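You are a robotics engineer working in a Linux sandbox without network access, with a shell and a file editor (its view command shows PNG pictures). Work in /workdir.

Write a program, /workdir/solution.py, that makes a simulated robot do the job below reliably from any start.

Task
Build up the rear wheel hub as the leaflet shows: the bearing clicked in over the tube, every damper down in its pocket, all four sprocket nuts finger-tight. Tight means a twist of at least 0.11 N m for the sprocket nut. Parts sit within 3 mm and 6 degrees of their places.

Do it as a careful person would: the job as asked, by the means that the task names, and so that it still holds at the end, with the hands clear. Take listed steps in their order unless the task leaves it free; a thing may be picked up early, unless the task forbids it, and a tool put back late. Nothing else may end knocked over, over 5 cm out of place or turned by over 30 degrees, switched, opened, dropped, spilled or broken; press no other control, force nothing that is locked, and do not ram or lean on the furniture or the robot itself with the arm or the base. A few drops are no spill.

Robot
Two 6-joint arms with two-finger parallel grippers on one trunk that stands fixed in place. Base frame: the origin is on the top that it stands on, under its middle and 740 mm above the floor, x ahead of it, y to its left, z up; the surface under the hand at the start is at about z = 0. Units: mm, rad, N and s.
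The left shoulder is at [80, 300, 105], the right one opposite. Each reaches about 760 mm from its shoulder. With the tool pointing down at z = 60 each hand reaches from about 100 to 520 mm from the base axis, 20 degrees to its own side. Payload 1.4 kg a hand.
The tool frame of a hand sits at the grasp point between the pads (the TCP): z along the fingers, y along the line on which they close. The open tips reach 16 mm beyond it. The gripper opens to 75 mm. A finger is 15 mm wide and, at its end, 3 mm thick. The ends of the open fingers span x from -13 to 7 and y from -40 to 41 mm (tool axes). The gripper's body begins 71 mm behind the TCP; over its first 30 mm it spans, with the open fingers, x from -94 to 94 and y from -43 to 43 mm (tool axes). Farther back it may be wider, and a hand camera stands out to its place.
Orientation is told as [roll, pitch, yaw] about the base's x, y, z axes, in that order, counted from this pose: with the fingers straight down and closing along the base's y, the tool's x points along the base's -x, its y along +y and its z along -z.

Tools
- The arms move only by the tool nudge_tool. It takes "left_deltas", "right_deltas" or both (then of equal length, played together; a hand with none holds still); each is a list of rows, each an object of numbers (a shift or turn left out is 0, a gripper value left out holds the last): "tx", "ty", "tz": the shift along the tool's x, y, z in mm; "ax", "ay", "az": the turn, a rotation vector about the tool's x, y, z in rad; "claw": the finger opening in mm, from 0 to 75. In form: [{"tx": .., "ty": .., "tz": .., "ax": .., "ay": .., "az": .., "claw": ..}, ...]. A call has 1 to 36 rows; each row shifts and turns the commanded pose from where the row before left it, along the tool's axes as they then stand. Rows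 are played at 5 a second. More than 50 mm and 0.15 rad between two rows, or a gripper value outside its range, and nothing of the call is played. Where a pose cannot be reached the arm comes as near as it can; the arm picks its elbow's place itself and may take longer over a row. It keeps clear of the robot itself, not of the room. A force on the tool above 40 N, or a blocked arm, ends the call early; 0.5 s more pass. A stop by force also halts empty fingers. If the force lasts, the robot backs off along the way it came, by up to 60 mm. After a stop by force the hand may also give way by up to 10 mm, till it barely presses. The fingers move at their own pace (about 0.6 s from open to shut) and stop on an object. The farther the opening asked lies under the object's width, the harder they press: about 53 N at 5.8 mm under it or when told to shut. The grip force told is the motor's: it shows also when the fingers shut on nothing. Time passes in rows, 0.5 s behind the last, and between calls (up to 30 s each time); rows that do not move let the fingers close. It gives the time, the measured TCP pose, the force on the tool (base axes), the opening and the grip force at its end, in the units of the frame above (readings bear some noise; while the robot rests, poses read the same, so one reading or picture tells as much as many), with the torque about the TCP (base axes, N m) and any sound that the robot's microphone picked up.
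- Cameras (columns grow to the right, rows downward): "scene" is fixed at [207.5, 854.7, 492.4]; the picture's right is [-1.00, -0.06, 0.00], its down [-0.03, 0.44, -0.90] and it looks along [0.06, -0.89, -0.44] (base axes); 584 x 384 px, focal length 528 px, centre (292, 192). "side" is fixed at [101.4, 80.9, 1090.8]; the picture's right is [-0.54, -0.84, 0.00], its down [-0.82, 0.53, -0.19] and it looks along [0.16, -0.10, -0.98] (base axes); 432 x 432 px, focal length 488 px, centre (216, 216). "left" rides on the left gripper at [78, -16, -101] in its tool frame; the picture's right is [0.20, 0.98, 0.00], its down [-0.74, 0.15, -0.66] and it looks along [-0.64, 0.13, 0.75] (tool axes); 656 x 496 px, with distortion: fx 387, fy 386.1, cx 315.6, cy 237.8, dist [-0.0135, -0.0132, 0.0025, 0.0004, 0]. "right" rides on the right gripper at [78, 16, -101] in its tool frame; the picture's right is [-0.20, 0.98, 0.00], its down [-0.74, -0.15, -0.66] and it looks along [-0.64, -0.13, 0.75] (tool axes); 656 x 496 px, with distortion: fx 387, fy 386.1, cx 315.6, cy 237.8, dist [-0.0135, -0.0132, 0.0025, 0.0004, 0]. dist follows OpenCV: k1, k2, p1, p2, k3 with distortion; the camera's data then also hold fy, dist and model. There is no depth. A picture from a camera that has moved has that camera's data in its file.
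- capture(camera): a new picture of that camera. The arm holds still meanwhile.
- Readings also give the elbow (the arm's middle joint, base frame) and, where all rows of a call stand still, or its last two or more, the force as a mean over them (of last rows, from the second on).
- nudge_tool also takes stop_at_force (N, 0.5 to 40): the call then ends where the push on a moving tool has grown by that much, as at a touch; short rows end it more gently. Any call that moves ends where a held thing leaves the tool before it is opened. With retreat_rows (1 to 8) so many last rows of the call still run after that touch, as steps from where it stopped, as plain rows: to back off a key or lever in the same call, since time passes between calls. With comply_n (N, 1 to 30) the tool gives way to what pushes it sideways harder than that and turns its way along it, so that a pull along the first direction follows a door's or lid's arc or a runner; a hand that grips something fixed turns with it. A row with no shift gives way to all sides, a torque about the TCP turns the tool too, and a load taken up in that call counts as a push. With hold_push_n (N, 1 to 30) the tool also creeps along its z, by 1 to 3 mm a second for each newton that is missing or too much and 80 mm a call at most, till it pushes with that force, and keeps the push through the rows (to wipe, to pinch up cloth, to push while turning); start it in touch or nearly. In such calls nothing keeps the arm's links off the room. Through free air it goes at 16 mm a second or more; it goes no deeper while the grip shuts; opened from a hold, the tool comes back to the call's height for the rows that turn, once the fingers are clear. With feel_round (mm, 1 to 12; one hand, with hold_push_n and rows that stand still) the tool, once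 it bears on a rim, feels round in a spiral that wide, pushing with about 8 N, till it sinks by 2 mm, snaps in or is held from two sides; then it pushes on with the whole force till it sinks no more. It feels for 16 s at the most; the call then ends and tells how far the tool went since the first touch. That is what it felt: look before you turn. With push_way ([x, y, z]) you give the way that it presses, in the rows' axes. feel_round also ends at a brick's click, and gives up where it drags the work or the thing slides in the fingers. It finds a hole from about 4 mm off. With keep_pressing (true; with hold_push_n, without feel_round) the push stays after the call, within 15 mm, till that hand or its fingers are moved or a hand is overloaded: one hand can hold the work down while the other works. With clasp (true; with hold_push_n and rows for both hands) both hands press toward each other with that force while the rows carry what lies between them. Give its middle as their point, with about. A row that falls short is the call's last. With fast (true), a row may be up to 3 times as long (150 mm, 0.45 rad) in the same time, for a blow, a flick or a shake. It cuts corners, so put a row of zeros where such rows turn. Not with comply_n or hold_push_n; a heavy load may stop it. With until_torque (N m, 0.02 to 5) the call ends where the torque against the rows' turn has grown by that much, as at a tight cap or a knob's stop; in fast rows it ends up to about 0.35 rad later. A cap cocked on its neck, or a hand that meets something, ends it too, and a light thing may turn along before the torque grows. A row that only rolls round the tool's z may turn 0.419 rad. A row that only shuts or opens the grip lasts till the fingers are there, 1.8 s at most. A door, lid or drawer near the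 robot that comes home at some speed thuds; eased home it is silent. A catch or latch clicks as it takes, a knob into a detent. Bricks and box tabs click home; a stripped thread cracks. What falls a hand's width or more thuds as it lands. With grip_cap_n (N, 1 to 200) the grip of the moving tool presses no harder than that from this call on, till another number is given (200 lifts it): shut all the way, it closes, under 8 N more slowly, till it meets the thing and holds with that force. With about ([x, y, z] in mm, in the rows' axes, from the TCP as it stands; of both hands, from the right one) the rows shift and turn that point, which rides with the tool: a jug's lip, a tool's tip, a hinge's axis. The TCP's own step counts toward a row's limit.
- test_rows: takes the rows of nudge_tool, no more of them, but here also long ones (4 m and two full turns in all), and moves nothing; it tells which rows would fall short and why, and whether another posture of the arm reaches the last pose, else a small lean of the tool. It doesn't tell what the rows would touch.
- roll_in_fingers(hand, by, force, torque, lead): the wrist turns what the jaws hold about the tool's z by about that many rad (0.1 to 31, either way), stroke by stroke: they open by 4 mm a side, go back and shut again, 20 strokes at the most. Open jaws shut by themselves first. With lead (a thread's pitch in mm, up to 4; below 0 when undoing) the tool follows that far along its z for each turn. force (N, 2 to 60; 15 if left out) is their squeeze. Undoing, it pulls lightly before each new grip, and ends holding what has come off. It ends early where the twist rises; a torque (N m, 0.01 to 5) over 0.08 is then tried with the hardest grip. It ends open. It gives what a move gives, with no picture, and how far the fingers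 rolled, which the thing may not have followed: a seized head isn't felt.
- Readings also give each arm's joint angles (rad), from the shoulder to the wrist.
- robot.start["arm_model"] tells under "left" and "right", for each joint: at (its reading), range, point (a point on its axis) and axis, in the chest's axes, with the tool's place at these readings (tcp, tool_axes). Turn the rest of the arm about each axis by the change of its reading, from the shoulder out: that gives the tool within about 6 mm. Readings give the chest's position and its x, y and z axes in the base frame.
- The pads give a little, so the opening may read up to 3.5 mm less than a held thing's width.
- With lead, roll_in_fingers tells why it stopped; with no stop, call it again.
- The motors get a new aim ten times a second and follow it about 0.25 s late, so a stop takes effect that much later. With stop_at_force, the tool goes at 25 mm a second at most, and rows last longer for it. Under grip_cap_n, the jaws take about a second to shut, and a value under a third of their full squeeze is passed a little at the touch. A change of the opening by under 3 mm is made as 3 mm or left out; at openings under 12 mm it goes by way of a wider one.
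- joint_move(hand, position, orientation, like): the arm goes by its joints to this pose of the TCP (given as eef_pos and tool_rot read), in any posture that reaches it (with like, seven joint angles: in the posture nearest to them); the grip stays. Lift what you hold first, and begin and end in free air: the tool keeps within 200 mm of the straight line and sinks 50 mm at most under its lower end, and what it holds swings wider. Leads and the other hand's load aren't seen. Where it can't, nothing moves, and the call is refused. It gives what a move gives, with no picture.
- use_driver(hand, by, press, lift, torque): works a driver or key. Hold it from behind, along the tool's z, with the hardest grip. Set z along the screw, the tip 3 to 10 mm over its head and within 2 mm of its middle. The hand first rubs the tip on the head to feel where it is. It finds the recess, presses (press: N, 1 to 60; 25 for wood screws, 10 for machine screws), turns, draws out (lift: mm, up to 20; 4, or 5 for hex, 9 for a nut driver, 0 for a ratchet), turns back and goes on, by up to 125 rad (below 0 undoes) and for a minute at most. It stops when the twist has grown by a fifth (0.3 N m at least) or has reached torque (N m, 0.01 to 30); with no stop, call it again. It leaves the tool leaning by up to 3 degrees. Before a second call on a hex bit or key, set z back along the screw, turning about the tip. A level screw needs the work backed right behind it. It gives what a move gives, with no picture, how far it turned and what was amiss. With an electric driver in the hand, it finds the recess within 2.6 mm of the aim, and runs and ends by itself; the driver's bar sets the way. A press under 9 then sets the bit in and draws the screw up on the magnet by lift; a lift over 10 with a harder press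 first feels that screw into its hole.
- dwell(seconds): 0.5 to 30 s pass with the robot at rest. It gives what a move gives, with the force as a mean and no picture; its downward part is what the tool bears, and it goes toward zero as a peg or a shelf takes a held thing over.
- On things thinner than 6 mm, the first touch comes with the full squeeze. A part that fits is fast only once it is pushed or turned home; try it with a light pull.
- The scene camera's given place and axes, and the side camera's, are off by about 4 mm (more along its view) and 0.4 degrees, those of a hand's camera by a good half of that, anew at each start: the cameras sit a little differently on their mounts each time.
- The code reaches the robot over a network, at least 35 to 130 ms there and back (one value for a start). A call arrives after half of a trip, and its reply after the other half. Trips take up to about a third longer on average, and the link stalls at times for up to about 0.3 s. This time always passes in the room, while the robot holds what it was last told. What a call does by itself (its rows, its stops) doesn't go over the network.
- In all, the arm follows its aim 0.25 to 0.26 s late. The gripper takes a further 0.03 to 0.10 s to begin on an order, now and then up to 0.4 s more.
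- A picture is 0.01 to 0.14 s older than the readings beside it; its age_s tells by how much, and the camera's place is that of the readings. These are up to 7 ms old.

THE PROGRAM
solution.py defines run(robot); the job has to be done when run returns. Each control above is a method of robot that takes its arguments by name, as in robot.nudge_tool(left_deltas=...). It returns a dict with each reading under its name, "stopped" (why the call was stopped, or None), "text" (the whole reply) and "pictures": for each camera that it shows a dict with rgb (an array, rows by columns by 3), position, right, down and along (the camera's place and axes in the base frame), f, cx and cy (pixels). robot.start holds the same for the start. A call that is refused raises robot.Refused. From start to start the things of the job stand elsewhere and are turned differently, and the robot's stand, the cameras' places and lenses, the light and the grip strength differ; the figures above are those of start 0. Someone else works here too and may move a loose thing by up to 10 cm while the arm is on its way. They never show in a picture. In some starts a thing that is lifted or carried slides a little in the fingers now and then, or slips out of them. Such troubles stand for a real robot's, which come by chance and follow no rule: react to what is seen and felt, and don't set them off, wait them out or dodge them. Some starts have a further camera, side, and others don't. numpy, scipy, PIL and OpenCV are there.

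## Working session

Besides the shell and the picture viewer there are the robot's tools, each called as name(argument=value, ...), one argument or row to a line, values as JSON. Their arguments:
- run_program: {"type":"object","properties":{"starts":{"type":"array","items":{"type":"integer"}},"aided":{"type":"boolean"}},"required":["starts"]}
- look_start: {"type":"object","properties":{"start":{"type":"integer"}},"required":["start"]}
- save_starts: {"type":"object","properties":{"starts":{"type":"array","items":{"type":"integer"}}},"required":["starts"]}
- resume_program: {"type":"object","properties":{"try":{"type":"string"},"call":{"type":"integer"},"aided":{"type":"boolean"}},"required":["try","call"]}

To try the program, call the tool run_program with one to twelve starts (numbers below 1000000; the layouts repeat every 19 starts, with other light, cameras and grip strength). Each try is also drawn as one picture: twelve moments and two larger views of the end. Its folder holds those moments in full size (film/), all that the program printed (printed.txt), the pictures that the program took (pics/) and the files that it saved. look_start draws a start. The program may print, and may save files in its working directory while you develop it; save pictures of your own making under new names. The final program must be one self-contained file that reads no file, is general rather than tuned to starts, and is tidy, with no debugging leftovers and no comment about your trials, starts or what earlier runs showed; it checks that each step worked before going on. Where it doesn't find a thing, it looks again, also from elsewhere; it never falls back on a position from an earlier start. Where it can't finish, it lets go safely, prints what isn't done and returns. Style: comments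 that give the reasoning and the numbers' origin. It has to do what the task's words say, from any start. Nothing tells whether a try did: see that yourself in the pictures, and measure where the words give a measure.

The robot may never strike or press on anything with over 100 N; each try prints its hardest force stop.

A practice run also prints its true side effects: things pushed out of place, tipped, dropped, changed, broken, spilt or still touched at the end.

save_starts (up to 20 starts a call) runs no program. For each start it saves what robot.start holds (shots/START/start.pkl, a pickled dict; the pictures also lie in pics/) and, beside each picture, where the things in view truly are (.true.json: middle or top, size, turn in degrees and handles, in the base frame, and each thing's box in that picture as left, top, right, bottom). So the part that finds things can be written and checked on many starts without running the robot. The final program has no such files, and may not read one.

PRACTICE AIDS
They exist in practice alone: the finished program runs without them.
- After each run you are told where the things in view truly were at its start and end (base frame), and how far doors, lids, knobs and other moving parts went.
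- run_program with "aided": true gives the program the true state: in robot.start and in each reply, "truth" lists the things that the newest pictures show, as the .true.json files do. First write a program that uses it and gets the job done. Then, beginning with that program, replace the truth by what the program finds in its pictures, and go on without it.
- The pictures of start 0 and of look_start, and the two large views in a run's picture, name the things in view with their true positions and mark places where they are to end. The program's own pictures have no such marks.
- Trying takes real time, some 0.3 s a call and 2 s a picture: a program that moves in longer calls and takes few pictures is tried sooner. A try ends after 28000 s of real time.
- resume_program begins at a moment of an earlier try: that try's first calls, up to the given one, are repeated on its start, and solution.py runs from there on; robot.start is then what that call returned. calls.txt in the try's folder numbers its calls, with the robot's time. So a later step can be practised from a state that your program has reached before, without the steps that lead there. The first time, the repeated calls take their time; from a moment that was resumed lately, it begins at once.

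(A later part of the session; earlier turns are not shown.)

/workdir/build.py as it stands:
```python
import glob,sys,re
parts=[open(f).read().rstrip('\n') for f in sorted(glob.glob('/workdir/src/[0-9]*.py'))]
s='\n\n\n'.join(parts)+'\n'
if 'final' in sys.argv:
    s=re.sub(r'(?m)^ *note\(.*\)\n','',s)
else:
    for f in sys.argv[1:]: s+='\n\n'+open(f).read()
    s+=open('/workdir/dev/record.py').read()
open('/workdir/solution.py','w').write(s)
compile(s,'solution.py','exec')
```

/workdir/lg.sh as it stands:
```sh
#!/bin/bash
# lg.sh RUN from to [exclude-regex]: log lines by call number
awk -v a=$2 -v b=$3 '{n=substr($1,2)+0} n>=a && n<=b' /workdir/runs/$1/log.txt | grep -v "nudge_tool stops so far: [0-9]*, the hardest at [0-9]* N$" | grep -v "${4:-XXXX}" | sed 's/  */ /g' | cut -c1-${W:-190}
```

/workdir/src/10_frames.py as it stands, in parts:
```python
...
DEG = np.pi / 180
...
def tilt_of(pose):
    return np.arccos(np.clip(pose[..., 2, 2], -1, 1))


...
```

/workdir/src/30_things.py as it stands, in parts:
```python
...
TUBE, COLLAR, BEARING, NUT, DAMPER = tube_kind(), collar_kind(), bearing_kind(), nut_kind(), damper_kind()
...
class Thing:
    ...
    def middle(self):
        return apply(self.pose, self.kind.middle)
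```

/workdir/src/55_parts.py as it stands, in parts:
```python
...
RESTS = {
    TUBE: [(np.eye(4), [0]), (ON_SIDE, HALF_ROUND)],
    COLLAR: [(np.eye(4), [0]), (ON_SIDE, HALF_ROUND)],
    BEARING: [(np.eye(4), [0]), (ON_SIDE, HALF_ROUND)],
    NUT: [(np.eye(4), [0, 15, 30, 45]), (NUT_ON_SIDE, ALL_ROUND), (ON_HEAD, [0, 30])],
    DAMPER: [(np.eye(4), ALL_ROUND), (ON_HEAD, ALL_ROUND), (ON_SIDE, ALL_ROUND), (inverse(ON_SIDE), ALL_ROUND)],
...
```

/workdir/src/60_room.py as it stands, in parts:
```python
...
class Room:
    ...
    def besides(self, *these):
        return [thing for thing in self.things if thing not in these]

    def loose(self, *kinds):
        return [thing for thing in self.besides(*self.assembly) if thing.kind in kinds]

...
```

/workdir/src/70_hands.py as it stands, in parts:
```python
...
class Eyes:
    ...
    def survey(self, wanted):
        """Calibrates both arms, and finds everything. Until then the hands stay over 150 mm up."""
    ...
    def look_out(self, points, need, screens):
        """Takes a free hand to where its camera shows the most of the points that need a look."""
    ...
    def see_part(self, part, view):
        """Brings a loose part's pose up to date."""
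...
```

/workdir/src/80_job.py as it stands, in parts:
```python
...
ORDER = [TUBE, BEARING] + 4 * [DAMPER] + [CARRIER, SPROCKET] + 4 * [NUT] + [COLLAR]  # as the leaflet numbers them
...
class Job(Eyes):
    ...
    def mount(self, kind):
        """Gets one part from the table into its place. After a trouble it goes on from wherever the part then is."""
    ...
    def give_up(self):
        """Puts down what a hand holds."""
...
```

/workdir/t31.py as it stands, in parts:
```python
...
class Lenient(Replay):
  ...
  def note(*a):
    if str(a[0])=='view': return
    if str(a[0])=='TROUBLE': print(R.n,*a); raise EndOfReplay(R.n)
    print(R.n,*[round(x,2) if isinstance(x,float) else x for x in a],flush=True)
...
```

```bash
cd /workdir && grep -v "stroke\|trim\|press\|onward\|nut depth" v/rp_036_start44.txt | cut -c1-150 | sed -n '/PLAN carrier/,/PLAN nut/p' | head -24; cat > dev/e6.py <<'E'
class Done(Exception): pass
def _tilt(p):
    t=tilt_of(p.pose)/DEG
    return min(t,180-t) if p.kind in (TUBE,BEARING,COLLAR) else t
_Job=Job
class Job(_Job):
    def build(self):
        self.survey(ORDER); note("save",self,"survey")
        for kind in RESTS:
            try: self.mount(kind)
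            except Done: note("save",self,kind.name)
            except Stuck as e: note("STUCK",e); self.give_up(); note("save",self,kind.name)
    def choose(self,kind):
        room=self.room; loose=room.loose
        odd=[p for p in loose(kind) if _tilt(p)>8]
        if not odd:
            for p in loose(kind):
                if getattr(p,'moved',0):
                    p.moved=0; self.see_part(p,self.look_out(p.middle[None],np.ones(1),room.besides(p)))
                    if _tilt(p)>8: return self.choose(kind)
            raise Done
        room.loose=lambda *k: odd
        try: plan=super().choose(kind)
        finally: del room.loose
        plan.part.moved=1
        return plan
    def onward(self,plan,anew): return super().onward(plan,True)
E
python3 build.py dev/e6.py
```

```text
234 PLAN carrier [291. 210.  33.] 0 left lean -8 cost 1.99 True [ 0.  0. 89.]
237   see carrier 0.8 121.83 [-0.  -0.1 -0.1  0.6  0.8  0.1]
241   took carrier 49.3 [ 0.1  0.2 -0.1  0.1 -0.2 -0.3]
243   held carrier 0.76 446 0.81 [ 0.1 -0.1  0.1  0.1  0.  -0.4] 49.3
246   held carrier 0.72 361 0.73 [ 0.   0.3  0.1  0.2 -0.1 -0.1] 49.3
246   base hub 0.8 7 [-0.   0.  -0.  -0.2 -1.1 -0.1]
END 252
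461 PLAN sprocket [407. 318.  29.] 0 left lean -8 cost 2.87 True [ 0.  0. 44.]
466   see sprocket 0.94 146.1 [ 0.1  0.1 -0.2 -0.7  0.4 -1.1]
472   took sprocket 47.9 [-0.  -0.   0.   0.1 -1.2  0.5]
474   wide 0.45 67 0.5 -> 0.88 263 0.8
474   held sprocket 0.88 263 0.8 [-0.   3.2 -0.6 -0.2  0.3  2.7] 47.2
477   held sprocket 0.86 262 0.8 [ 0.1  0.  -0.1  0.2 -0.  -0.1] 47.2
477   base carrier 0.82 37 [-0.   0.   0.3 -1.  -1.   0.4]
479   held sprocket 0.9 280 0.82 [ 0.1 -0.   0.1 -0.   0.  -0. ] 47.2
479   base carrier 0.75 26 [-0.   0.  -0.  -0.  -0.2  0.1]
481   held sprocket 0.89 266 0.86 [-0.2  0.  -0.  -0.1 -0.   0.1] 47.2
481   base carrier 0.71 66 [-0.1 -0.1 -0.4 -1.   0.7  1.3]
481    stands [ 0.6  0.6  0.4  0.6 -0.8 -8.4] lag -0.7 [1.5, -1.3, -1.2]
483   held sprocket 0.9 181 0.8 [ 0.2 -0.2  0.1  0.1  0.  -0. ] 47.2
483   base carrier 0.77 71 [-0.1 -0.  -0.5 -1.5  0.7  1. ]
483    stands [  0.3   0.5   0.4   0.5  -0.8 -17.9] lag 0.46 [3.1, -1.2, 2.6]
487   base carrier 0.85 88 [-0.1 -0.1 -0.5 -0.8  0.1  1.1]
487   seated sprocket 0.9 211 0.81 high -0.11 tilt 0.37 [-0.1 -0.4]
```

run_program(
  starts=[61,63,67,75],
)

```text
start 61: the program ran to its end; ended at 305 s after 151 calls; force stops 1, the hardest at 40 N; side effects: hub leaflet is still touched; picture: runs/037_start61/film.png
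truly, at the start (base frame, mm): long distance tube middle [179.0, -45.0, 9.0], turned 90.0 degrees; black rubber damper middle [451.0, -82.0, 22.0], turned -175.0 degrees; black rubber damper middle [444.0, -199.0, 22.0], turned -81.0 degrees; black rubber damper middle [478.0, -393.0, 22.0], turned 82.0 degrees; black rubber damper middle [444.0, -476.0, 16.0], turned -105.0 degrees; sprocket carrier middle [280.0, 70.0, 33.0], turned -90.0 degrees; gold sprocket middle [392.0, 182.0, 29.0], turned -90.0 degrees; short black axle collar middle [234.0, -347.0, 24.0], turned 61.0 degrees; orange wheel bearing middle [109.0, -122.0, 6.0], turned -48.0 degrees; sprocket nut middle [507.0, 32.0, 7.0], turned 178.0 degrees; sprocket nut middle [418.0, 14.0, 19.0], turned -159.0 degrees; sprocket nut middle [197.0, -205.0, 7.0], turned 68.0 degrees; sprocket nut middle [286.0, -386.0, 19.0], turned 149.0 degrees; orange shop t-shirt middle [408.0, 483.0, 44.0], its own corners (two of the hem, then the upper outer ends) [[400.0, 577.0, 3.0], [426.0, 473.0, 2.0], [279.0, 564.0, 12.0], [467.0, 552.0, 1.0]], the middle of its top edge [376.0, 373.0, 5.0], 12% lying open; rear wheel hub middle [315.0, -90.0, 49.0], turned -90.0 degrees; hub parts board middle [350.0, -90.0, 13.0], turned -90.0 degrees
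truly, at the end (base frame, mm): long distance tube middle [265.0, -243.0, 34.0], turned 117.0 degrees; black rubber damper middle [451.0, -82.0, 22.0], turned -175.0 degrees; black rubber damper middle [444.0, -199.0, 22.0], turned -81.0 degrees; black rubber damper middle [478.0, -393.0, 22.0], turned 82.0 degrees; black rubber damper middle [444.0, -476.0, 16.0], turned -105.0 degrees; sprocket carrier middle [280.0, 70.0, 33.0], turned -90.0 degrees; gold sprocket middle [392.0, 182.0, 29.0], turned -90.0 degrees; short black axle collar middle [234.0, -347.0, 24.0], turned 61.0 degrees; orange wheel bearing middle [109.0, -122.0, 6.0], turned -48.0 degrees; sprocket nut middle [496.0, 8.0, 8.0], turned -168.0 degrees; sprocket nut middle [418.0, 14.0, 19.0], turned -159.0 degrees; sprocket nut middle [197.0, -205.0, 7.0], turned 68.0 degrees; sprocket nut middle [286.0, -386.0, 19.0], turned 149.0 degrees; hub leaflet middle [653.0, -169.0, 133.0], turned -90.0 degrees; orange shop t-shirt middle [408.0, 483.0, 44.0], its own corners (two of the hem, then the upper outer ends) [[400.0, 577.0, 3.0], [426.0, 473.0, 2.0], [279.0, 564.0, 12.0], [467.0, 552.0, 1.0]], the middle of its top edge [376.0, 373.0, 5.0], 12% lying open; hub parts board middle [350.0, -90.0, 13.0], turned -90.0 degrees
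('watchdog')
                                                     ^^^^^^^^^^^^^^^^^^^^^^^^^^^^^^
RuntimeError: watchdog

start 63: the program ran to its end; ended at 327 s after 160 calls; force stops 1, the hardest at 40 N; side effects: none; picture: runs/037_start63/film.png
truly, at the start (base frame, mm): long distance tube middle [175.0, -115.0, 22.0], turned 116.0 degrees; black rubber damper middle [426.0, -86.0, 22.0], turned 96.0 degrees; black rubber damper middle [300.0, -101.0, 22.0], turned 162.0 degrees; black rubber damper middle [412.0, -202.0, 22.0], turned -90.0 degrees; black rubber damper middle [415.0, -291.0, 22.0], turned -44.0 degrees; sprocket carrier middle [280.0, 220.0, 33.0], turned -90.0 degrees; gold sprocket middle [392.0, 332.0, 29.0], turned -90.0 degrees; short black axle collar middle [197.0, -256.0, 12.0], turned 27.0 degrees; orange wheel bearing middle [224.0, -163.0, 18.0], turned -161.0 degrees; sprocket nut middle [499.0, -14.0, 8.0], turned -12.0 degrees; sprocket nut middle [428.0, 172.0, 19.0], turned -175.0 degrees; sprocket nut middle [169.0, 20.0, 7.0], turned -124.0 degrees; sprocket nut middle [504.0, -184.0, 7.0], turned -61.0 degrees; rear wheel hub middle [315.0, 60.0, 49.0], turned -90.0 degrees; hub parts board middle [350.0, 60.0, 13.0], turned -90.0 degrees; hub leaflet middle [627.0, 71.0, 133.0], turned -89.0 degrees
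truly, at the end (base frame, mm): long distance tube middle [175.0, -115.0, 22.0], turned 116.0 degrees; black rubber damper middle [441.0, -28.0, 22.0], turned 96.0 degrees; black rubber damper middle [300.0, -101.0, 22.0], turned 162.0 degrees; black rubber damper middle [412.0, -202.0, 22.0], turned -90.0 degrees; black rubber damper middle [415.0, -291.0, 22.0], turned -44.0 degrees; sprocket carrier middle [280.0, 220.0, 33.0], turned -90.0 degrees; gold sprocket middle [392.0, 332.0, 29.0], turned -90.0 degrees; short black axle collar middle [197.0, -256.0, 12.0], turned 27.0 degrees; orange wheel bearing middle [224.0, -163.0, 18.0], turned -161.0 degrees; sprocket nut middle [499.0, -14.0, 8.0], turned -12.0 degrees; sprocket nut middle [428.0, 172.0, 19.0], turned -175.0 degrees; sprocket nut middle [169.0, 20.0, 7.0], turned -124.0 degrees; sprocket nut middle [504.0, -184.0, 7.0], turned -61.0 degrees; hub parts board middle [350.0, 60.0, 13.0], turned -90.0 degrees; hub leaflet middle [654.0, 55.0, 133.0], turned -90.0 degrees; rear wheel hub middle [315.0, 60.0, 49.0], turned -90.0 degrees
('watchdog')
                                                     ^^^^^^^^^^^^^^^^^^^^^^^^^^^^^^
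RuntimeError: watchdog

start 67: the program ran to its end; ended at 248 s after 188 calls; force stops 1, the hardest at 40 N; side effects: none; picture: runs/037_start67/film.png
truly, at the start (base frame, mm): long distance tube middle [183.0, 35.0, 22.0], turned 89.0 degrees; black rubber damper middle [495.0, 107.0, 17.0], turned -4.0 degrees; black rubber damper middle [310.0, -54.0, 22.0], turned 114.0 degrees; black rubber damper middle [283.0, -222.0, 19.0], turned 177.0 degrees; black rubber damper middle [404.0, -232.0, 10.0], turned 65.0 degrees; sprocket carrier middle [280.0, 320.0, 33.0], turned -90.0 degrees; gold sprocket middle [392.0, 432.0, 29.0], turned -90.0 degrees; short black axle collar middle [257.0, -139.0, 24.0], turned 69.0 degrees; orange wheel bearing middle [198.0, -41.0, 12.0], turned 1.0 degrees; sprocket nut middle [506.0, 208.0, 8.0], turned -3.0 degrees; sprocket nut middle [378.0, 27.0, 19.0], turned -14.0 degrees; sprocket nut middle [140.0, 76.0, 7.0], turned -170.0 degrees; sprocket nut middle [204.0, -209.0, 8.0], turned 75.0 degrees; rear wheel hub middle [315.0, 160.0, 49.0], turned -90.0 degrees; hub parts board middle [350.0, 160.0, 13.0], turned -90.0 degrees; hub leaflet middle [623.0, 179.0, 133.0], turned -90.0 degrees
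truly, at the end (base frame, mm): long distance tube middle [168.0, 65.0, 9.0], turned -92.0 degrees; black rubber damper middle [495.0, 107.0, 17.0], turned -4.0 degrees; black rubber damper middle [310.0, -54.0, 22.0], turned 114.0 degrees; black rubber damper middle [283.0, -222.0, 19.0], turned 177.0 degrees; black rubber damper middle [404.0, -232.0, 10.0], turned 65.0 degrees; sprocket carrier middle [280.0, 320.0, 33.0], turned -90.0 degrees; gold sprocket middle [392.0, 432.0, 29.0], turned -90.0 degrees; short black axle collar middle [257.0, -139.0, 24.0], turned 69.0 degrees; orange wheel bearing middle [152.0, -35.0, 6.0], turned -89.0 degrees; sprocket nut middle [311.0, 23.0, 19.0], turned 163.0 degrees; sprocket nut middle [378.0, 27.0, 19.0], turned -14.0 degrees; sprocket nut middle [140.0, 77.0, 7.0], turned -169.0 degrees; sprocket nut middle [204.0, -209.0, 8.0], turned 75.0 degrees; rear wheel hub middle [315.0, 160.0, 49.0], turned -90.0 degrees; hub parts board middle [350.0, 160.0, 13.0], turned -90.0 degrees
('watchdog')
                                                     ^^^^^^^^^^^^^^^^^^^^^^^^^^^^^^
RuntimeError: watchdog

start 75: the program ran to its end; ended at 185 s after 101 calls; force stops 0; side effects: none; picture: runs/037_start75/film.png
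truly, at the start (base frame, mm): long distance tube middle [179.0, 89.0, 22.0], turned -57.0 degrees; black rubber damper middle [498.0, 6.0, 19.0], turned -19.0 degrees; black rubber damper middle [373.0, -153.0, 22.0], turned -163.0 degrees; black rubber damper middle [270.0, -319.0, 18.0], turned 113.0 degrees; black rubber damper middle [475.0, -202.0, 22.0], turned -57.0 degrees; sprocket carrier middle [280.0, 220.0, 33.0], turned -90.0 degrees; gold sprocket middle [392.0, 332.0, 29.0], turned -90.0 degrees; short black axle collar middle [186.0, -231.0, 11.0], turned 90.0 degrees; orange wheel bearing middle [143.0, -27.0, 6.0], turned 71.0 degrees; sprocket nut middle [460.0, -94.0, 19.0], turned -4.0 degrees; sprocket nut middle [381.0, -82.0, 19.0], turned -72.0 degrees; sprocket nut middle [231.0, -146.0, 19.0], turned -27.0 degrees; sprocket nut middle [442.0, -332.0, 7.0], turned 88.0 degrees; rear wheel hub middle [315.0, 60.0, 49.0], turned -90.0 degrees; hub parts board middle [350.0, 60.0, 13.0], turned -90.0 degrees; hub leaflet middle [625.0, 60.0, 133.0], turned -90.0 degrees
truly, at the end (base frame, mm): long distance tube middle [179.0, 89.0, 22.0], turned -57.0 degrees; black rubber damper middle [338.0, -257.0, 22.0], turned -15.0 degrees; black rubber damper middle [373.0, -153.0, 22.0], turned -163.0 degrees; black rubber damper middle [140.0, -122.0, 10.0], turned -165.0 degrees; black rubber damper middle [475.0, -202.0, 22.0], turned -57.0 degrees; sprocket carrier middle [280.0, 220.0, 33.0], turned -90.0 degrees; gold sprocket middle [392.0, 332.0, 29.0], turned -90.0 degrees; short black axle collar middle [282.0, -96.0, 24.0], turned 64.0 degrees; orange wheel bearing middle [143.0, -27.0, 6.0], turned 71.0 degrees; sprocket nut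 middle [460.0, -94.0, 19.0], turned -4.0 degrees; sprocket nut middle [381.0, -82.0, 19.0], turned -72.0 degrees; sprocket nut middle [231.0, -146.0, 19.0], turned -27.0 degrees; sprocket nut middle [442.0, -332.0, 7.0], turned 88.0 degrees; rear wheel hub middle [315.0, 60.0, 49.0], turned -90.0 degrees; orange shop t-shirt middle [408.0, 633.0, 44.0], its own corners (two of the hem, then the upper outer ends) [[400.0, 727.0, 3.0], [426.0, 623.0, 2.0], [279.0, 714.0, 12.0], [467.0, 702.0, 1.0]], the middle of its top edge [376.0, 523.0, 5.0], 12% lying open; hub parts board middle [350.0, 60.0, 13.0], turned -90.0 degrees
```

```bash
cd /workdir; for s in 61 63; do echo == $s; ./lg.sh 037_start$s 30 200 "   at |sightings" | cut -c1-230; done
```

```text
== 61
[32 53s] fingers 0.85
[32 108s] first sightings [('hub', 'r', 0.84), ('carrier', 'r', 0.84), ('sprocket', 'r', 0.74), ('carrier', 'r', 0.84), ('sprocket', 'r', 0.77), ('hub', 'r', 0.84), ('carrier', 'l', 0.82), (
[32 115s] sightings 30 misfit 0.9 2.2
[32 117s] sightings 30 misfit 1.3 3.3
[32 119s] sightings 30 misfit 1.5 3.8
[32 132s] at [ 238. -352. 12.] 2 5 collar 0 [ 239. -344. 24.] 50 0.85 True
[32 135s] at [454. -78. 12.] 3 5 damper 0 [454. -76. 21.] 103 0.8 True
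[32 138s] at [ 424. -200. 12.] 3 5 damper 0 [ 448. -194. 21.] 117 0.82 True
[32 139s] at [ 116. -110. 12.] 3 1 bearing 0 [ 112. -120. 6.] 84 0.72 True
[32 142s] at [ 464. -386. 12.] 3 5 damper 0 [ 484. -387. 23.] 96 0.82 True
[32 147s] at [ 458. -474. 12.] 3 5 damper 23 [ 451. -469. 18.] 83 0.71 True
[32 149s] at [ 292. -382. 12.] 3 5 nut 0 [ 292. -382. 19.] 22 0.76 True
[32 150s] at [194. -42. 12.] 2 5 tube 89 [180. -42. 9.] 51 0.73 True
[32 151s] at [420. 22. 12.] 3 5 nut 0 [419. 20. 18.] 20 0.72 True
[32 157s] at [504. 24. 12.] 3 15 nut 179 [508. 38. 6.] 16 0.68 True
[32 159s] at [ 202. -202. 12.] 3 5 nut 0 [ 201. -203. 6.] 33 0.81 True
[32 159s] [('stand', array([ 29., 0., 350.]), 0), ('hub', array([317., -86., 49.]), 0), ('carrier', array([280., 74., 33.]), 0), ('sprocket', array([391., 187., 29.]), 0), ('board', array([3
[32 159s] checkpoint survey
[32 172s] PLAN tube [180. -42. 9.] 89 left lean 78 cost 25.89 False [150. 0. 10.]
[35 195s] see tube (91, 0.7, True, array([ 0. , -0.15, 0.29, 4.95, 1. , 1.01]), 'z', 9.705720138234843)
[40 200s] took tube 17.6 [-0.02 -0.32 -0.13 -0.51 -0.13 -0.42]
[42 204s] held tube 0.7 109 0.79 [-0.03 -0.82 -0.12 -0.24 0.6 -0.01] 17.6
[42 212s] onward False inf [150. 0. 10.] 89
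[48 235s] PLAN tube [150. 0. 10.] 90 right lean 48 cost 6.41 False [ 270. -240. 34.]
[53 247s] other (55, 0.61) (50, 0.59, 89)
[53 247s] see tube (55, 0.61, True, array([ 0.55, 0.15, -0.04, -3.25, 7.42, 0.56]), 'z', 10.055770335182135)
[60 254s] took tube 17.4 [-0.02 -0.19 0.08 1.32 1.26 0.57]
[62 258s] held tube 0.66 84 0.7 [-0.51 -0.02 -0.57 -0.67 0.14 -0.2 ] 17.4
[62 260s] onward False inf [ 270. -240. 34.] 0
[71 281s] see tube (84, 0.77, True, array([-0.03, 0.64, -0. , 2.44, 0.16, -0.84]), 'z', 11.16004418250118)
[71 281s] checkpoint tube
[71 281s] checkpoint collar
[71 281s] checkpoint bearing
[71 285s] PLAN nut [508. 38. 6.] 179 left lean 138 cost 64.62 False [250. 200. 19.]
[76 295s] other (32, 0.59) (31, 0.58, 179)
[76 295s] see nut (32, 0.59, True, array([-0.01, 0.13, 0.9 , -3.02, -7.19, -0.97]), 'z', 11.648782647634647)
[83 304s] took nut 0.0 [-0.61 1.07 -0.46 -3.39 -2.56 -4.01]
[83 304s] TROUBLE the nut wasn't between the fingers
[88 315s] at [496. -2. 12.] 1 2 nut 100 [499. 5. 7.] 6 0.48 False
[88 315s] at [562. -60. 12.] 1 5 nut 100 [566. -59. 7.] 8 0.47 False
[88 315s] seek ['nut'] left [469. -35. 257.] []
[91 321s] seek ['nut'] left [428. 22. 243.] []
[94 326s] at [496. 0. 12.] 1 5 nut 99 [489. 6. 19.] 18 0.6 True
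[94 327s] at [ 596. -126. 12.] 1 3 nut 99 [ 595. -126. 7.] 10 0.51 False
[94 328s] at [ 520. -194. 12.] 1 5 nut 100 [ 531. -196. 7.] 5 0.46 False
[94 328s] seek ['nut'] left [378. -62. 246.] [('nut', array([489., 6., 19.]), 99)]
[94 332s] PLAN nut [489. 6. 19.] 99 left lean 66 cost 40.04 False [250. 200. 21.]
[97 343s] other (-6, 0.36) (56, 0.7, 99)
[97 343s] see nut (56, 0.7, True, array([-138.2 , -21.68, -82.57, 6.05, 16.81, -12.18]), 'z', 8.265722765140135)
[97 343s] TROUBLE the nut lies otherwise than it seemed
[98 348s] PLAN nut [497. 11. 7.] 99 right lean -18 cost 58.9 False [150. 0. 7.]
[103 358s] other (20, 0.6) (27, 0.56, 99)
[103 358s] see nut (20, 0.6, True, array([-0.09, -0.03, -0.49, -2.42, 5.17, 0.66]), 'z', 8.922054622159134)
[103 358s] TROUBLE the nut lies otherwise than it seemed
[104 362s] TROUBLE the nut can't be reached as it seems to lie
[110 373s] seek ['nut'] left [469. -5. 236.] []
[113 377s] at [568. -60. 12.] 2 5 nut 100 [568. -64. 8.] 5 0.44 False
[113 378s] at [492. 16. 12.] 1 5 nut 99 [495. 12. 7.] 18 0.59 True
[113 379s] seek ['nut'] left [424. -60. 230.] [('nut', array([495., 12., 7.]), 99)]
[113 380s] TROUBLE the nut can't be reached as it seems to lie
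[117 388s] seek ['nut'] left [352. 53. 238.] []
[120 394s] seek ['nut'] left [437. -25. 268.] []
[123 399s] at [496. 0. 12.] 1 5 nut 99 [496. 12. 7.] 16 0.59 True
[123 401s] at [516. 16. 12.] 3 15 nut 99 [495. 13. 7.] 13 0.56 True
[123 402s] seek ['nut'] left [402. -34. 254.] [('nut', array([496., 12., 7.]), 99)]
[123 404s] TROUBLE the nut can't be reached as it seems to lie
[127 412s] at [498. -2. 12.] 1 5 nut 100 [499. 12. 7.] 12 0.53 False
[127 413s] at [494. 28. 12.] 1 5 nut 0 [490. 25. 6.] 9 0.51 False
[127 414s] seek ['nut'] left [457. -3. 251.] []
[132 424s] seek ['nut'] right [432. 35. 249.] []
[137 435s] at [522. -58. 12.] 2 10 nut 100 [524. -75. 7.] 8 0.48 False
[137 435s] at [ 498. -360. 12.] 1 5 nut 179 [ 500. -368. 6.] 8 0.55 True
[137 435s] seek ['nut'] left [436. 35. 238.] [('nut', array([ 500., -368., 6.]), 179)]
[137 436s] TROUBLE the nut can't be reached as it seems to lie
[143 448s] seek ['nut'] right [ 431. -305. 239.] []
[146 453s] seek ['nut'] right [ 541. -338. 252.] []
[149 461s] at [ 654. -378. 12.] 1 5 nut 98 [ 658. -375. 7.] 13 0.58 True
[149 462s] at [ 552. -302. 12.] 1 5 nut 99 [ 551. -295. 7.] 9 0.52 False
[149 462s] seek ['nut'] right [ 443. -437. 253.] [('nut', array([ 658., -375., 7.]), 98)]
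[149 464s] PLAN nut [ 658. -375. 7.] 98 right lean 24 cost 60.22 False [170. 180. 8.]
[151 469s] > nudge_tool stopped in row 19 (right hand): the force on the tool passed its limit at 40 N (the readings are from after the stop); the commanded pose is now the measured one
[151 469s] TROUBLE stopped in row 19 (right hand): the force on the tool passed its limit at 40 N (the readings are from after the stop); the commanded pose is now the measured one
[151 469s] Traceback (most recent call last):
[151 469s] end
== 63
[32 51s] fingers 0.75
[32 102s] first sightings [('hub', 'r', 0.87), ('hub', 'r', 0.88), ('sprocket', 'l', 0.87), ('carrier', 'l', 0.75), ('sprocket', 'l', 0.89), ('carrier', 'l', 0.83), ('hub', 'l', 0.88), ('spr
[32 107s] sightings 28 misfit 0.7 1.8
[32 112s] sightings 28 misfit 1.2 2.5
[32 115s] sightings 28 misfit 1.6 2.8
[32 126s] at [ 212. -170. 12.] 3 4 bearing 0 [ 225. -170. 18.] 116 0.83 True
[32 132s] at [ 196. -264. 12.] 3 5 collar 0 [ 195. -263. 12.] 49 0.78 True
[32 138s] at [ 292. -132. 12.] 3 5 damper 0 [ 303. -110. 24.] 113 0.79 True
[32 143s] at [ 396. -310. 12.] 3 5 damper 0 [ 412. -302. 23.] 131 0.85 True
[32 148s] at [ 390. -216. 12.] 3 5 damper 0 [ 412. -213. 23.] 98 0.8 True
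[32 154s] at [ 438. -100. 12.] 3 5 damper 0 [429. -98. 23.] 118 0.85 True
[32 157s] at [440. 164. 12.] 3 5 nut 0 [437. 161. 18.] 23 0.73 True
[32 164s] at [ 170. -110. 12.] 3 15 tube 0 [ 177. -121. 22.] 42 0.68 True
[32 165s] at [174. 16. 12.] 1 5 nut 0 [173. 15. 6.] 25 0.78 True
[32 166s] at [ 386. -326. 12.] 1 3 nut 179 [ 390. -326. 6.] 8 0.6 True
[32 167s] at [ 272. -322. 12.] 1 4 nut 179 [ 268. -320. 6.] 4 0.48 False
[32 169s] at [500. -28. 12.] 1 5 nut 100 [504. -26. 7.] 7 0.54 False
[32 174s] at [498. -26. 12.] 3 15 nut 99 [503. -27. 7.] 10 0.58 True
[32 175s] at [ 290. -322. 12.] 1 5 nut 99 [ 292. -323. 7.] 4 0.48 False
[32 176s] at [ 272. -322. 12.] 1 5 nut 99 [ 275. -323. 7.] 5 0.5 False
[32 179s] at [ 504. -198. 12.] 3 15 nut 0 [ 504. -198. 7.] 16 0.66 True
[32 182s] at [530. 166. 12.] 3 15 nut 100 [539. 168. 7.] 5 0.5 False
[32 183s] at [ 462. -326. 12.] 1 5 nut 100 [ 470. -327. 7.] 4 0.47 False
[32 183s] at [ 318. -324. 12.] 3 5 nut 100 [ 317. -322. 19.] 0 0.39 False
[32 185s] at [ 436. -326. 12.] 1 2 nut 99 [ 418. -319. 19.] 7 0.58 True
[32 186s] at [ 208. -300. 12.] 3 5 nut 179 [ 210. -304. 6.] 0 0.4 False
[32 192s] at [ 638. -148. 12.] 2 10 nut 99 [ 643. -148. 7.] 5 0.53 False
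[32 193s] at [ 338. -324. 12.] 1 5 nut 99 [ 338. -326. 7.] 5 0.5 False
[32 195s] at [334. 322. 12.] 1 3 nut 0 [337. 316. 18.] 4 0.53 False
[32 203s] at [420. 334. 12.] 1 4 nut 179 [425. 334. 18.] 2 0.47 False
[32 203s] [('stand', array([ 29., 0., 350.]), 0), ('hub', array([321., 51., 49.]), 0), ('carrier', array([290., 212., 33.]), 0), ('sprocket', array([405., 321., 29.]), 0), ('board', array([3
[32 203s] checkpoint survey
[32 203s] checkpoint tube
[32 203s] checkpoint collar
[32 203s] checkpoint bearing
[32 208s] TROUBLE the nut can't be reached as it seems to lie
[35 231s] at [574. 168. 12.] 1 5 nut 100 [573. 167. 7.] 21 0.59 True
[35 232s] at [570. 180. 12.] 1 5 nut 179 [575. 194. 6.] 17 0.56 True
[35 232s] at [570. 198. 12.] 1 5 nut 99 [575. 203. 7.] 21 0.6 True
[35 233s] at [612. 62. 12.] 1 5 nut 100 [615. 70. 7.] 36 0.66 True
[35 233s] seek ['nut'] right [507. -57. 247.] [('nut', array([615., 70., 7.]), 100)]
[35 235s] PLAN nut [615. 70. 7.] 100 left lean 24 cost 59.85 False [150. -60. 7.]
[39 246s] > nudge_tool stopped in row 16 (left hand): the force on the tool passed its limit at 40 N (the readings are from after the stop); the commanded pose is now the measured one
[39 246s] TROUBLE stopped in row 16 (left hand): the force on the tool passed its limit at 40 N (the readings are from after the stop); the commanded pose is now the measured one
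[40 250s] PLAN nut [615. 70. 7.] 100 left lean 18 cost 60.55 False [ 310. -200. 19.]
[43 254s] other (-34, 0.16) (-25, 0.19, 99)
[43 254s] see nut (-34, 0.16, True, array([ 0. , -0. , 7.96, 0.85, 5.02, 0.15]), 'z', 8.525191101155306)
[43 254s] TROUBLE the nut isn't where it was
[49 265s] seek ['nut'] right [363. 33. 223.] []
[54 275s] at [502. -24. 12.] 1 5 nut 99 [505. -21. 7.] 9 0.49 False
[54 275s] seek ['nut'] left [503. 136. 242.] []
[59 285s] at [502. -36. 12.] 2 5 nut 99 [505. -31. 8.] 5 0.45 False
[59 285s] seek ['nut'] right [484. -88. 239.] []
[64 294s] seek ['nut'] left [431. 152. 270.] []
[69 302s] seek ['nut'] right [ 275. -388. 261.] []
[72 310s] at [218. 94. 12.] 1 5 nut 100 [220. 97. 19.] 9 0.47 False
[72 311s] at [216. 14. 12.] 1 5 nut 100 [219. 17. 19.] 9 0.49 False
[72 313s] seek ['nut'] right [125. 109. 228.] []
[77 326s] at [430. 326. 12.] 1 3 nut 179 [428. 330. 18.] 5 0.46 False
[77 326s] seek ['nut'] left [252. 430. 245.] []
[82 338s] at [ 222. -194. 12.] 1 1 nut 100 [ 224. -193. 19.] 9 0.5 False
[82 338s] seek ['nut'] right [ 268. -235. 261.] []
[85 345s] at [220. 104. 12.] 2 5 nut 100 [224. 97. 19.] -2 0.38 False
[85 345s] seek ['nut'] right [153. -55. 268.] []
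[90 354s] seek ['nut'] left [379. 275. 223.] []
[95 363s] at [ 560. -160. 12.] 2 10 nut 100 [ 563. -165. 7.] 5 0.48 False
[95 364s] at [ 580. -176. 12.] 2 10 nut 100 [ 576. -165. 8.] 6 0.51 False
[95 364s] seek ['nut'] right [ 297. -454. 233.] []
[98 372s] seek ['nut'] right [450. -28. 220.] []
[103 381s] seek ['nut'] left [385. 278. 267.] []
[108 390s] seek ['nut'] right [ 238. -339. 239.] []
[113 399s] seek ['nut'] left [496. 322. 247.] []
[116 406s] at [498. -26. 12.] 1 5 nut 99 [503. -27. 7.] 19 0.55 False
[116 406s] at [556. -28. 12.] 2 5 nut 100 [564. -31. 7.] 0 0.39 False
[116 406s] seek ['nut'] left [395. 34. 265.] []
[121 416s] seek ['nut'] right [ 291. -185. 239.] []
[126 426s] seek ['nut'] left [288. 324. 239.] []
[131 435s] at [ 564. -164. 12.] 1 5 nut 100 [ 561. -166. 7.] 15 0.6 True
[131 435s] at [ 608. -176. 12.] 1 5 nut 100 [ 611. -166. 7.] 5 0.58 True
[131 435s] seek ['nut'] right [ 358. -293. 236.] [('nut', array([ 561., -166., 7.]), 100)]
[131 438s] PLAN nut [ 561. -166. 7.] 100 right lean 66 cost 40.02 False [ 270. -240. 21.]
[134 445s] other (2, 0.41) (15, 0.48, 99)
[134 445s] see nut (15, 0.48, True, array([ 76.05, -98.7 , -53.86, -1.87, -5.51, 0.2 ]), 'z', 8.670433340746376)
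[134 445s] TROUBLE the nut lies otherwise than it seemed
[135 449s] PLAN nut [ 568. -165. 8.] 99 right lean -120 cost 58.91 False [170. 140. 8.]
[138 455s] other (5, 0.42) (12, 0.49, 100)
[138 455s] see nut (5, 0.42, True, array([ -0.09, 0.01, -11.22, -3.37, -2.52, -0.24]), 'z', 8.429519885983181)
[138 455s] TROUBLE the nut isn't where it was
[142 462s] at [500. -42. 12.] 1 5 nut 100 [501. -31. 7.] 20 0.67 True
[142 463s] at [650. 56. 12.] 1 5 nut 99 [657. 75. 7.] 8 0.52 False
[142 463s] seek ['nut'] right [ 514. -259. 222.] [('nut', array([501., -31., 7.]), 100)]
[142 465s] PLAN nut [501. -31. 7.] 100 right lean -6 cost 59.36 False [ 310. -200. 19.]
[145 474s] other (17, 0.53) (68, 0.74, 100)
[145 474s] see nut (68, 0.74, True, array([-33.82, 57.98, 95.05, -4.71, 2.46, 0.3 ]), 'z', 8.684549506436445)
[145 474s] TROUBLE the nut lies otherwise than it seemed
[146 478s] PLAN nut [505. -23. 8.] 100 right lean -30 cost 60.53 False [170. 140. 7.]
[149 484s] other (6, 0.44) (15, 0.48, 0)
[149 484s] see nut (6, 0.44, True, array([-0.17, -0.12, -2.07, -2.46, -6.89, 0.49]), 'z', 9.178153890471803)
[149 484s] TROUBLE the nut isn't where it was
[155 493s] at [446. -40. 12.] 1 5 nut 99 [443. -31. 19.] 5 0.45 False
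[155 494s] at [496. -26. 12.] 1 5 nut 99 [502. -28. 7.] 19 0.57 True
[155 494s] seek ['nut'] left [432. 3. 247.] [('nut', array([502., -28., 7.]), 99)]
[155 497s] PLAN nut [502. -28. 7.] 99 right lean -114 cost 59.91 False [150. 80. 8.]
[160 507s] other (23, 0.52) (28, 0.54, 99)
[160 507s] see nut (23, 0.52, True, array([ 0.01, -0.01, -3.08, 10.11, 1.78, 0.2 ]), 'z', 8.362178958970304)
[160 507s] TROUBLE the nut lies otherwise than it seemed
[160 507s] Traceback (most recent call last):
[160 507s] end
```

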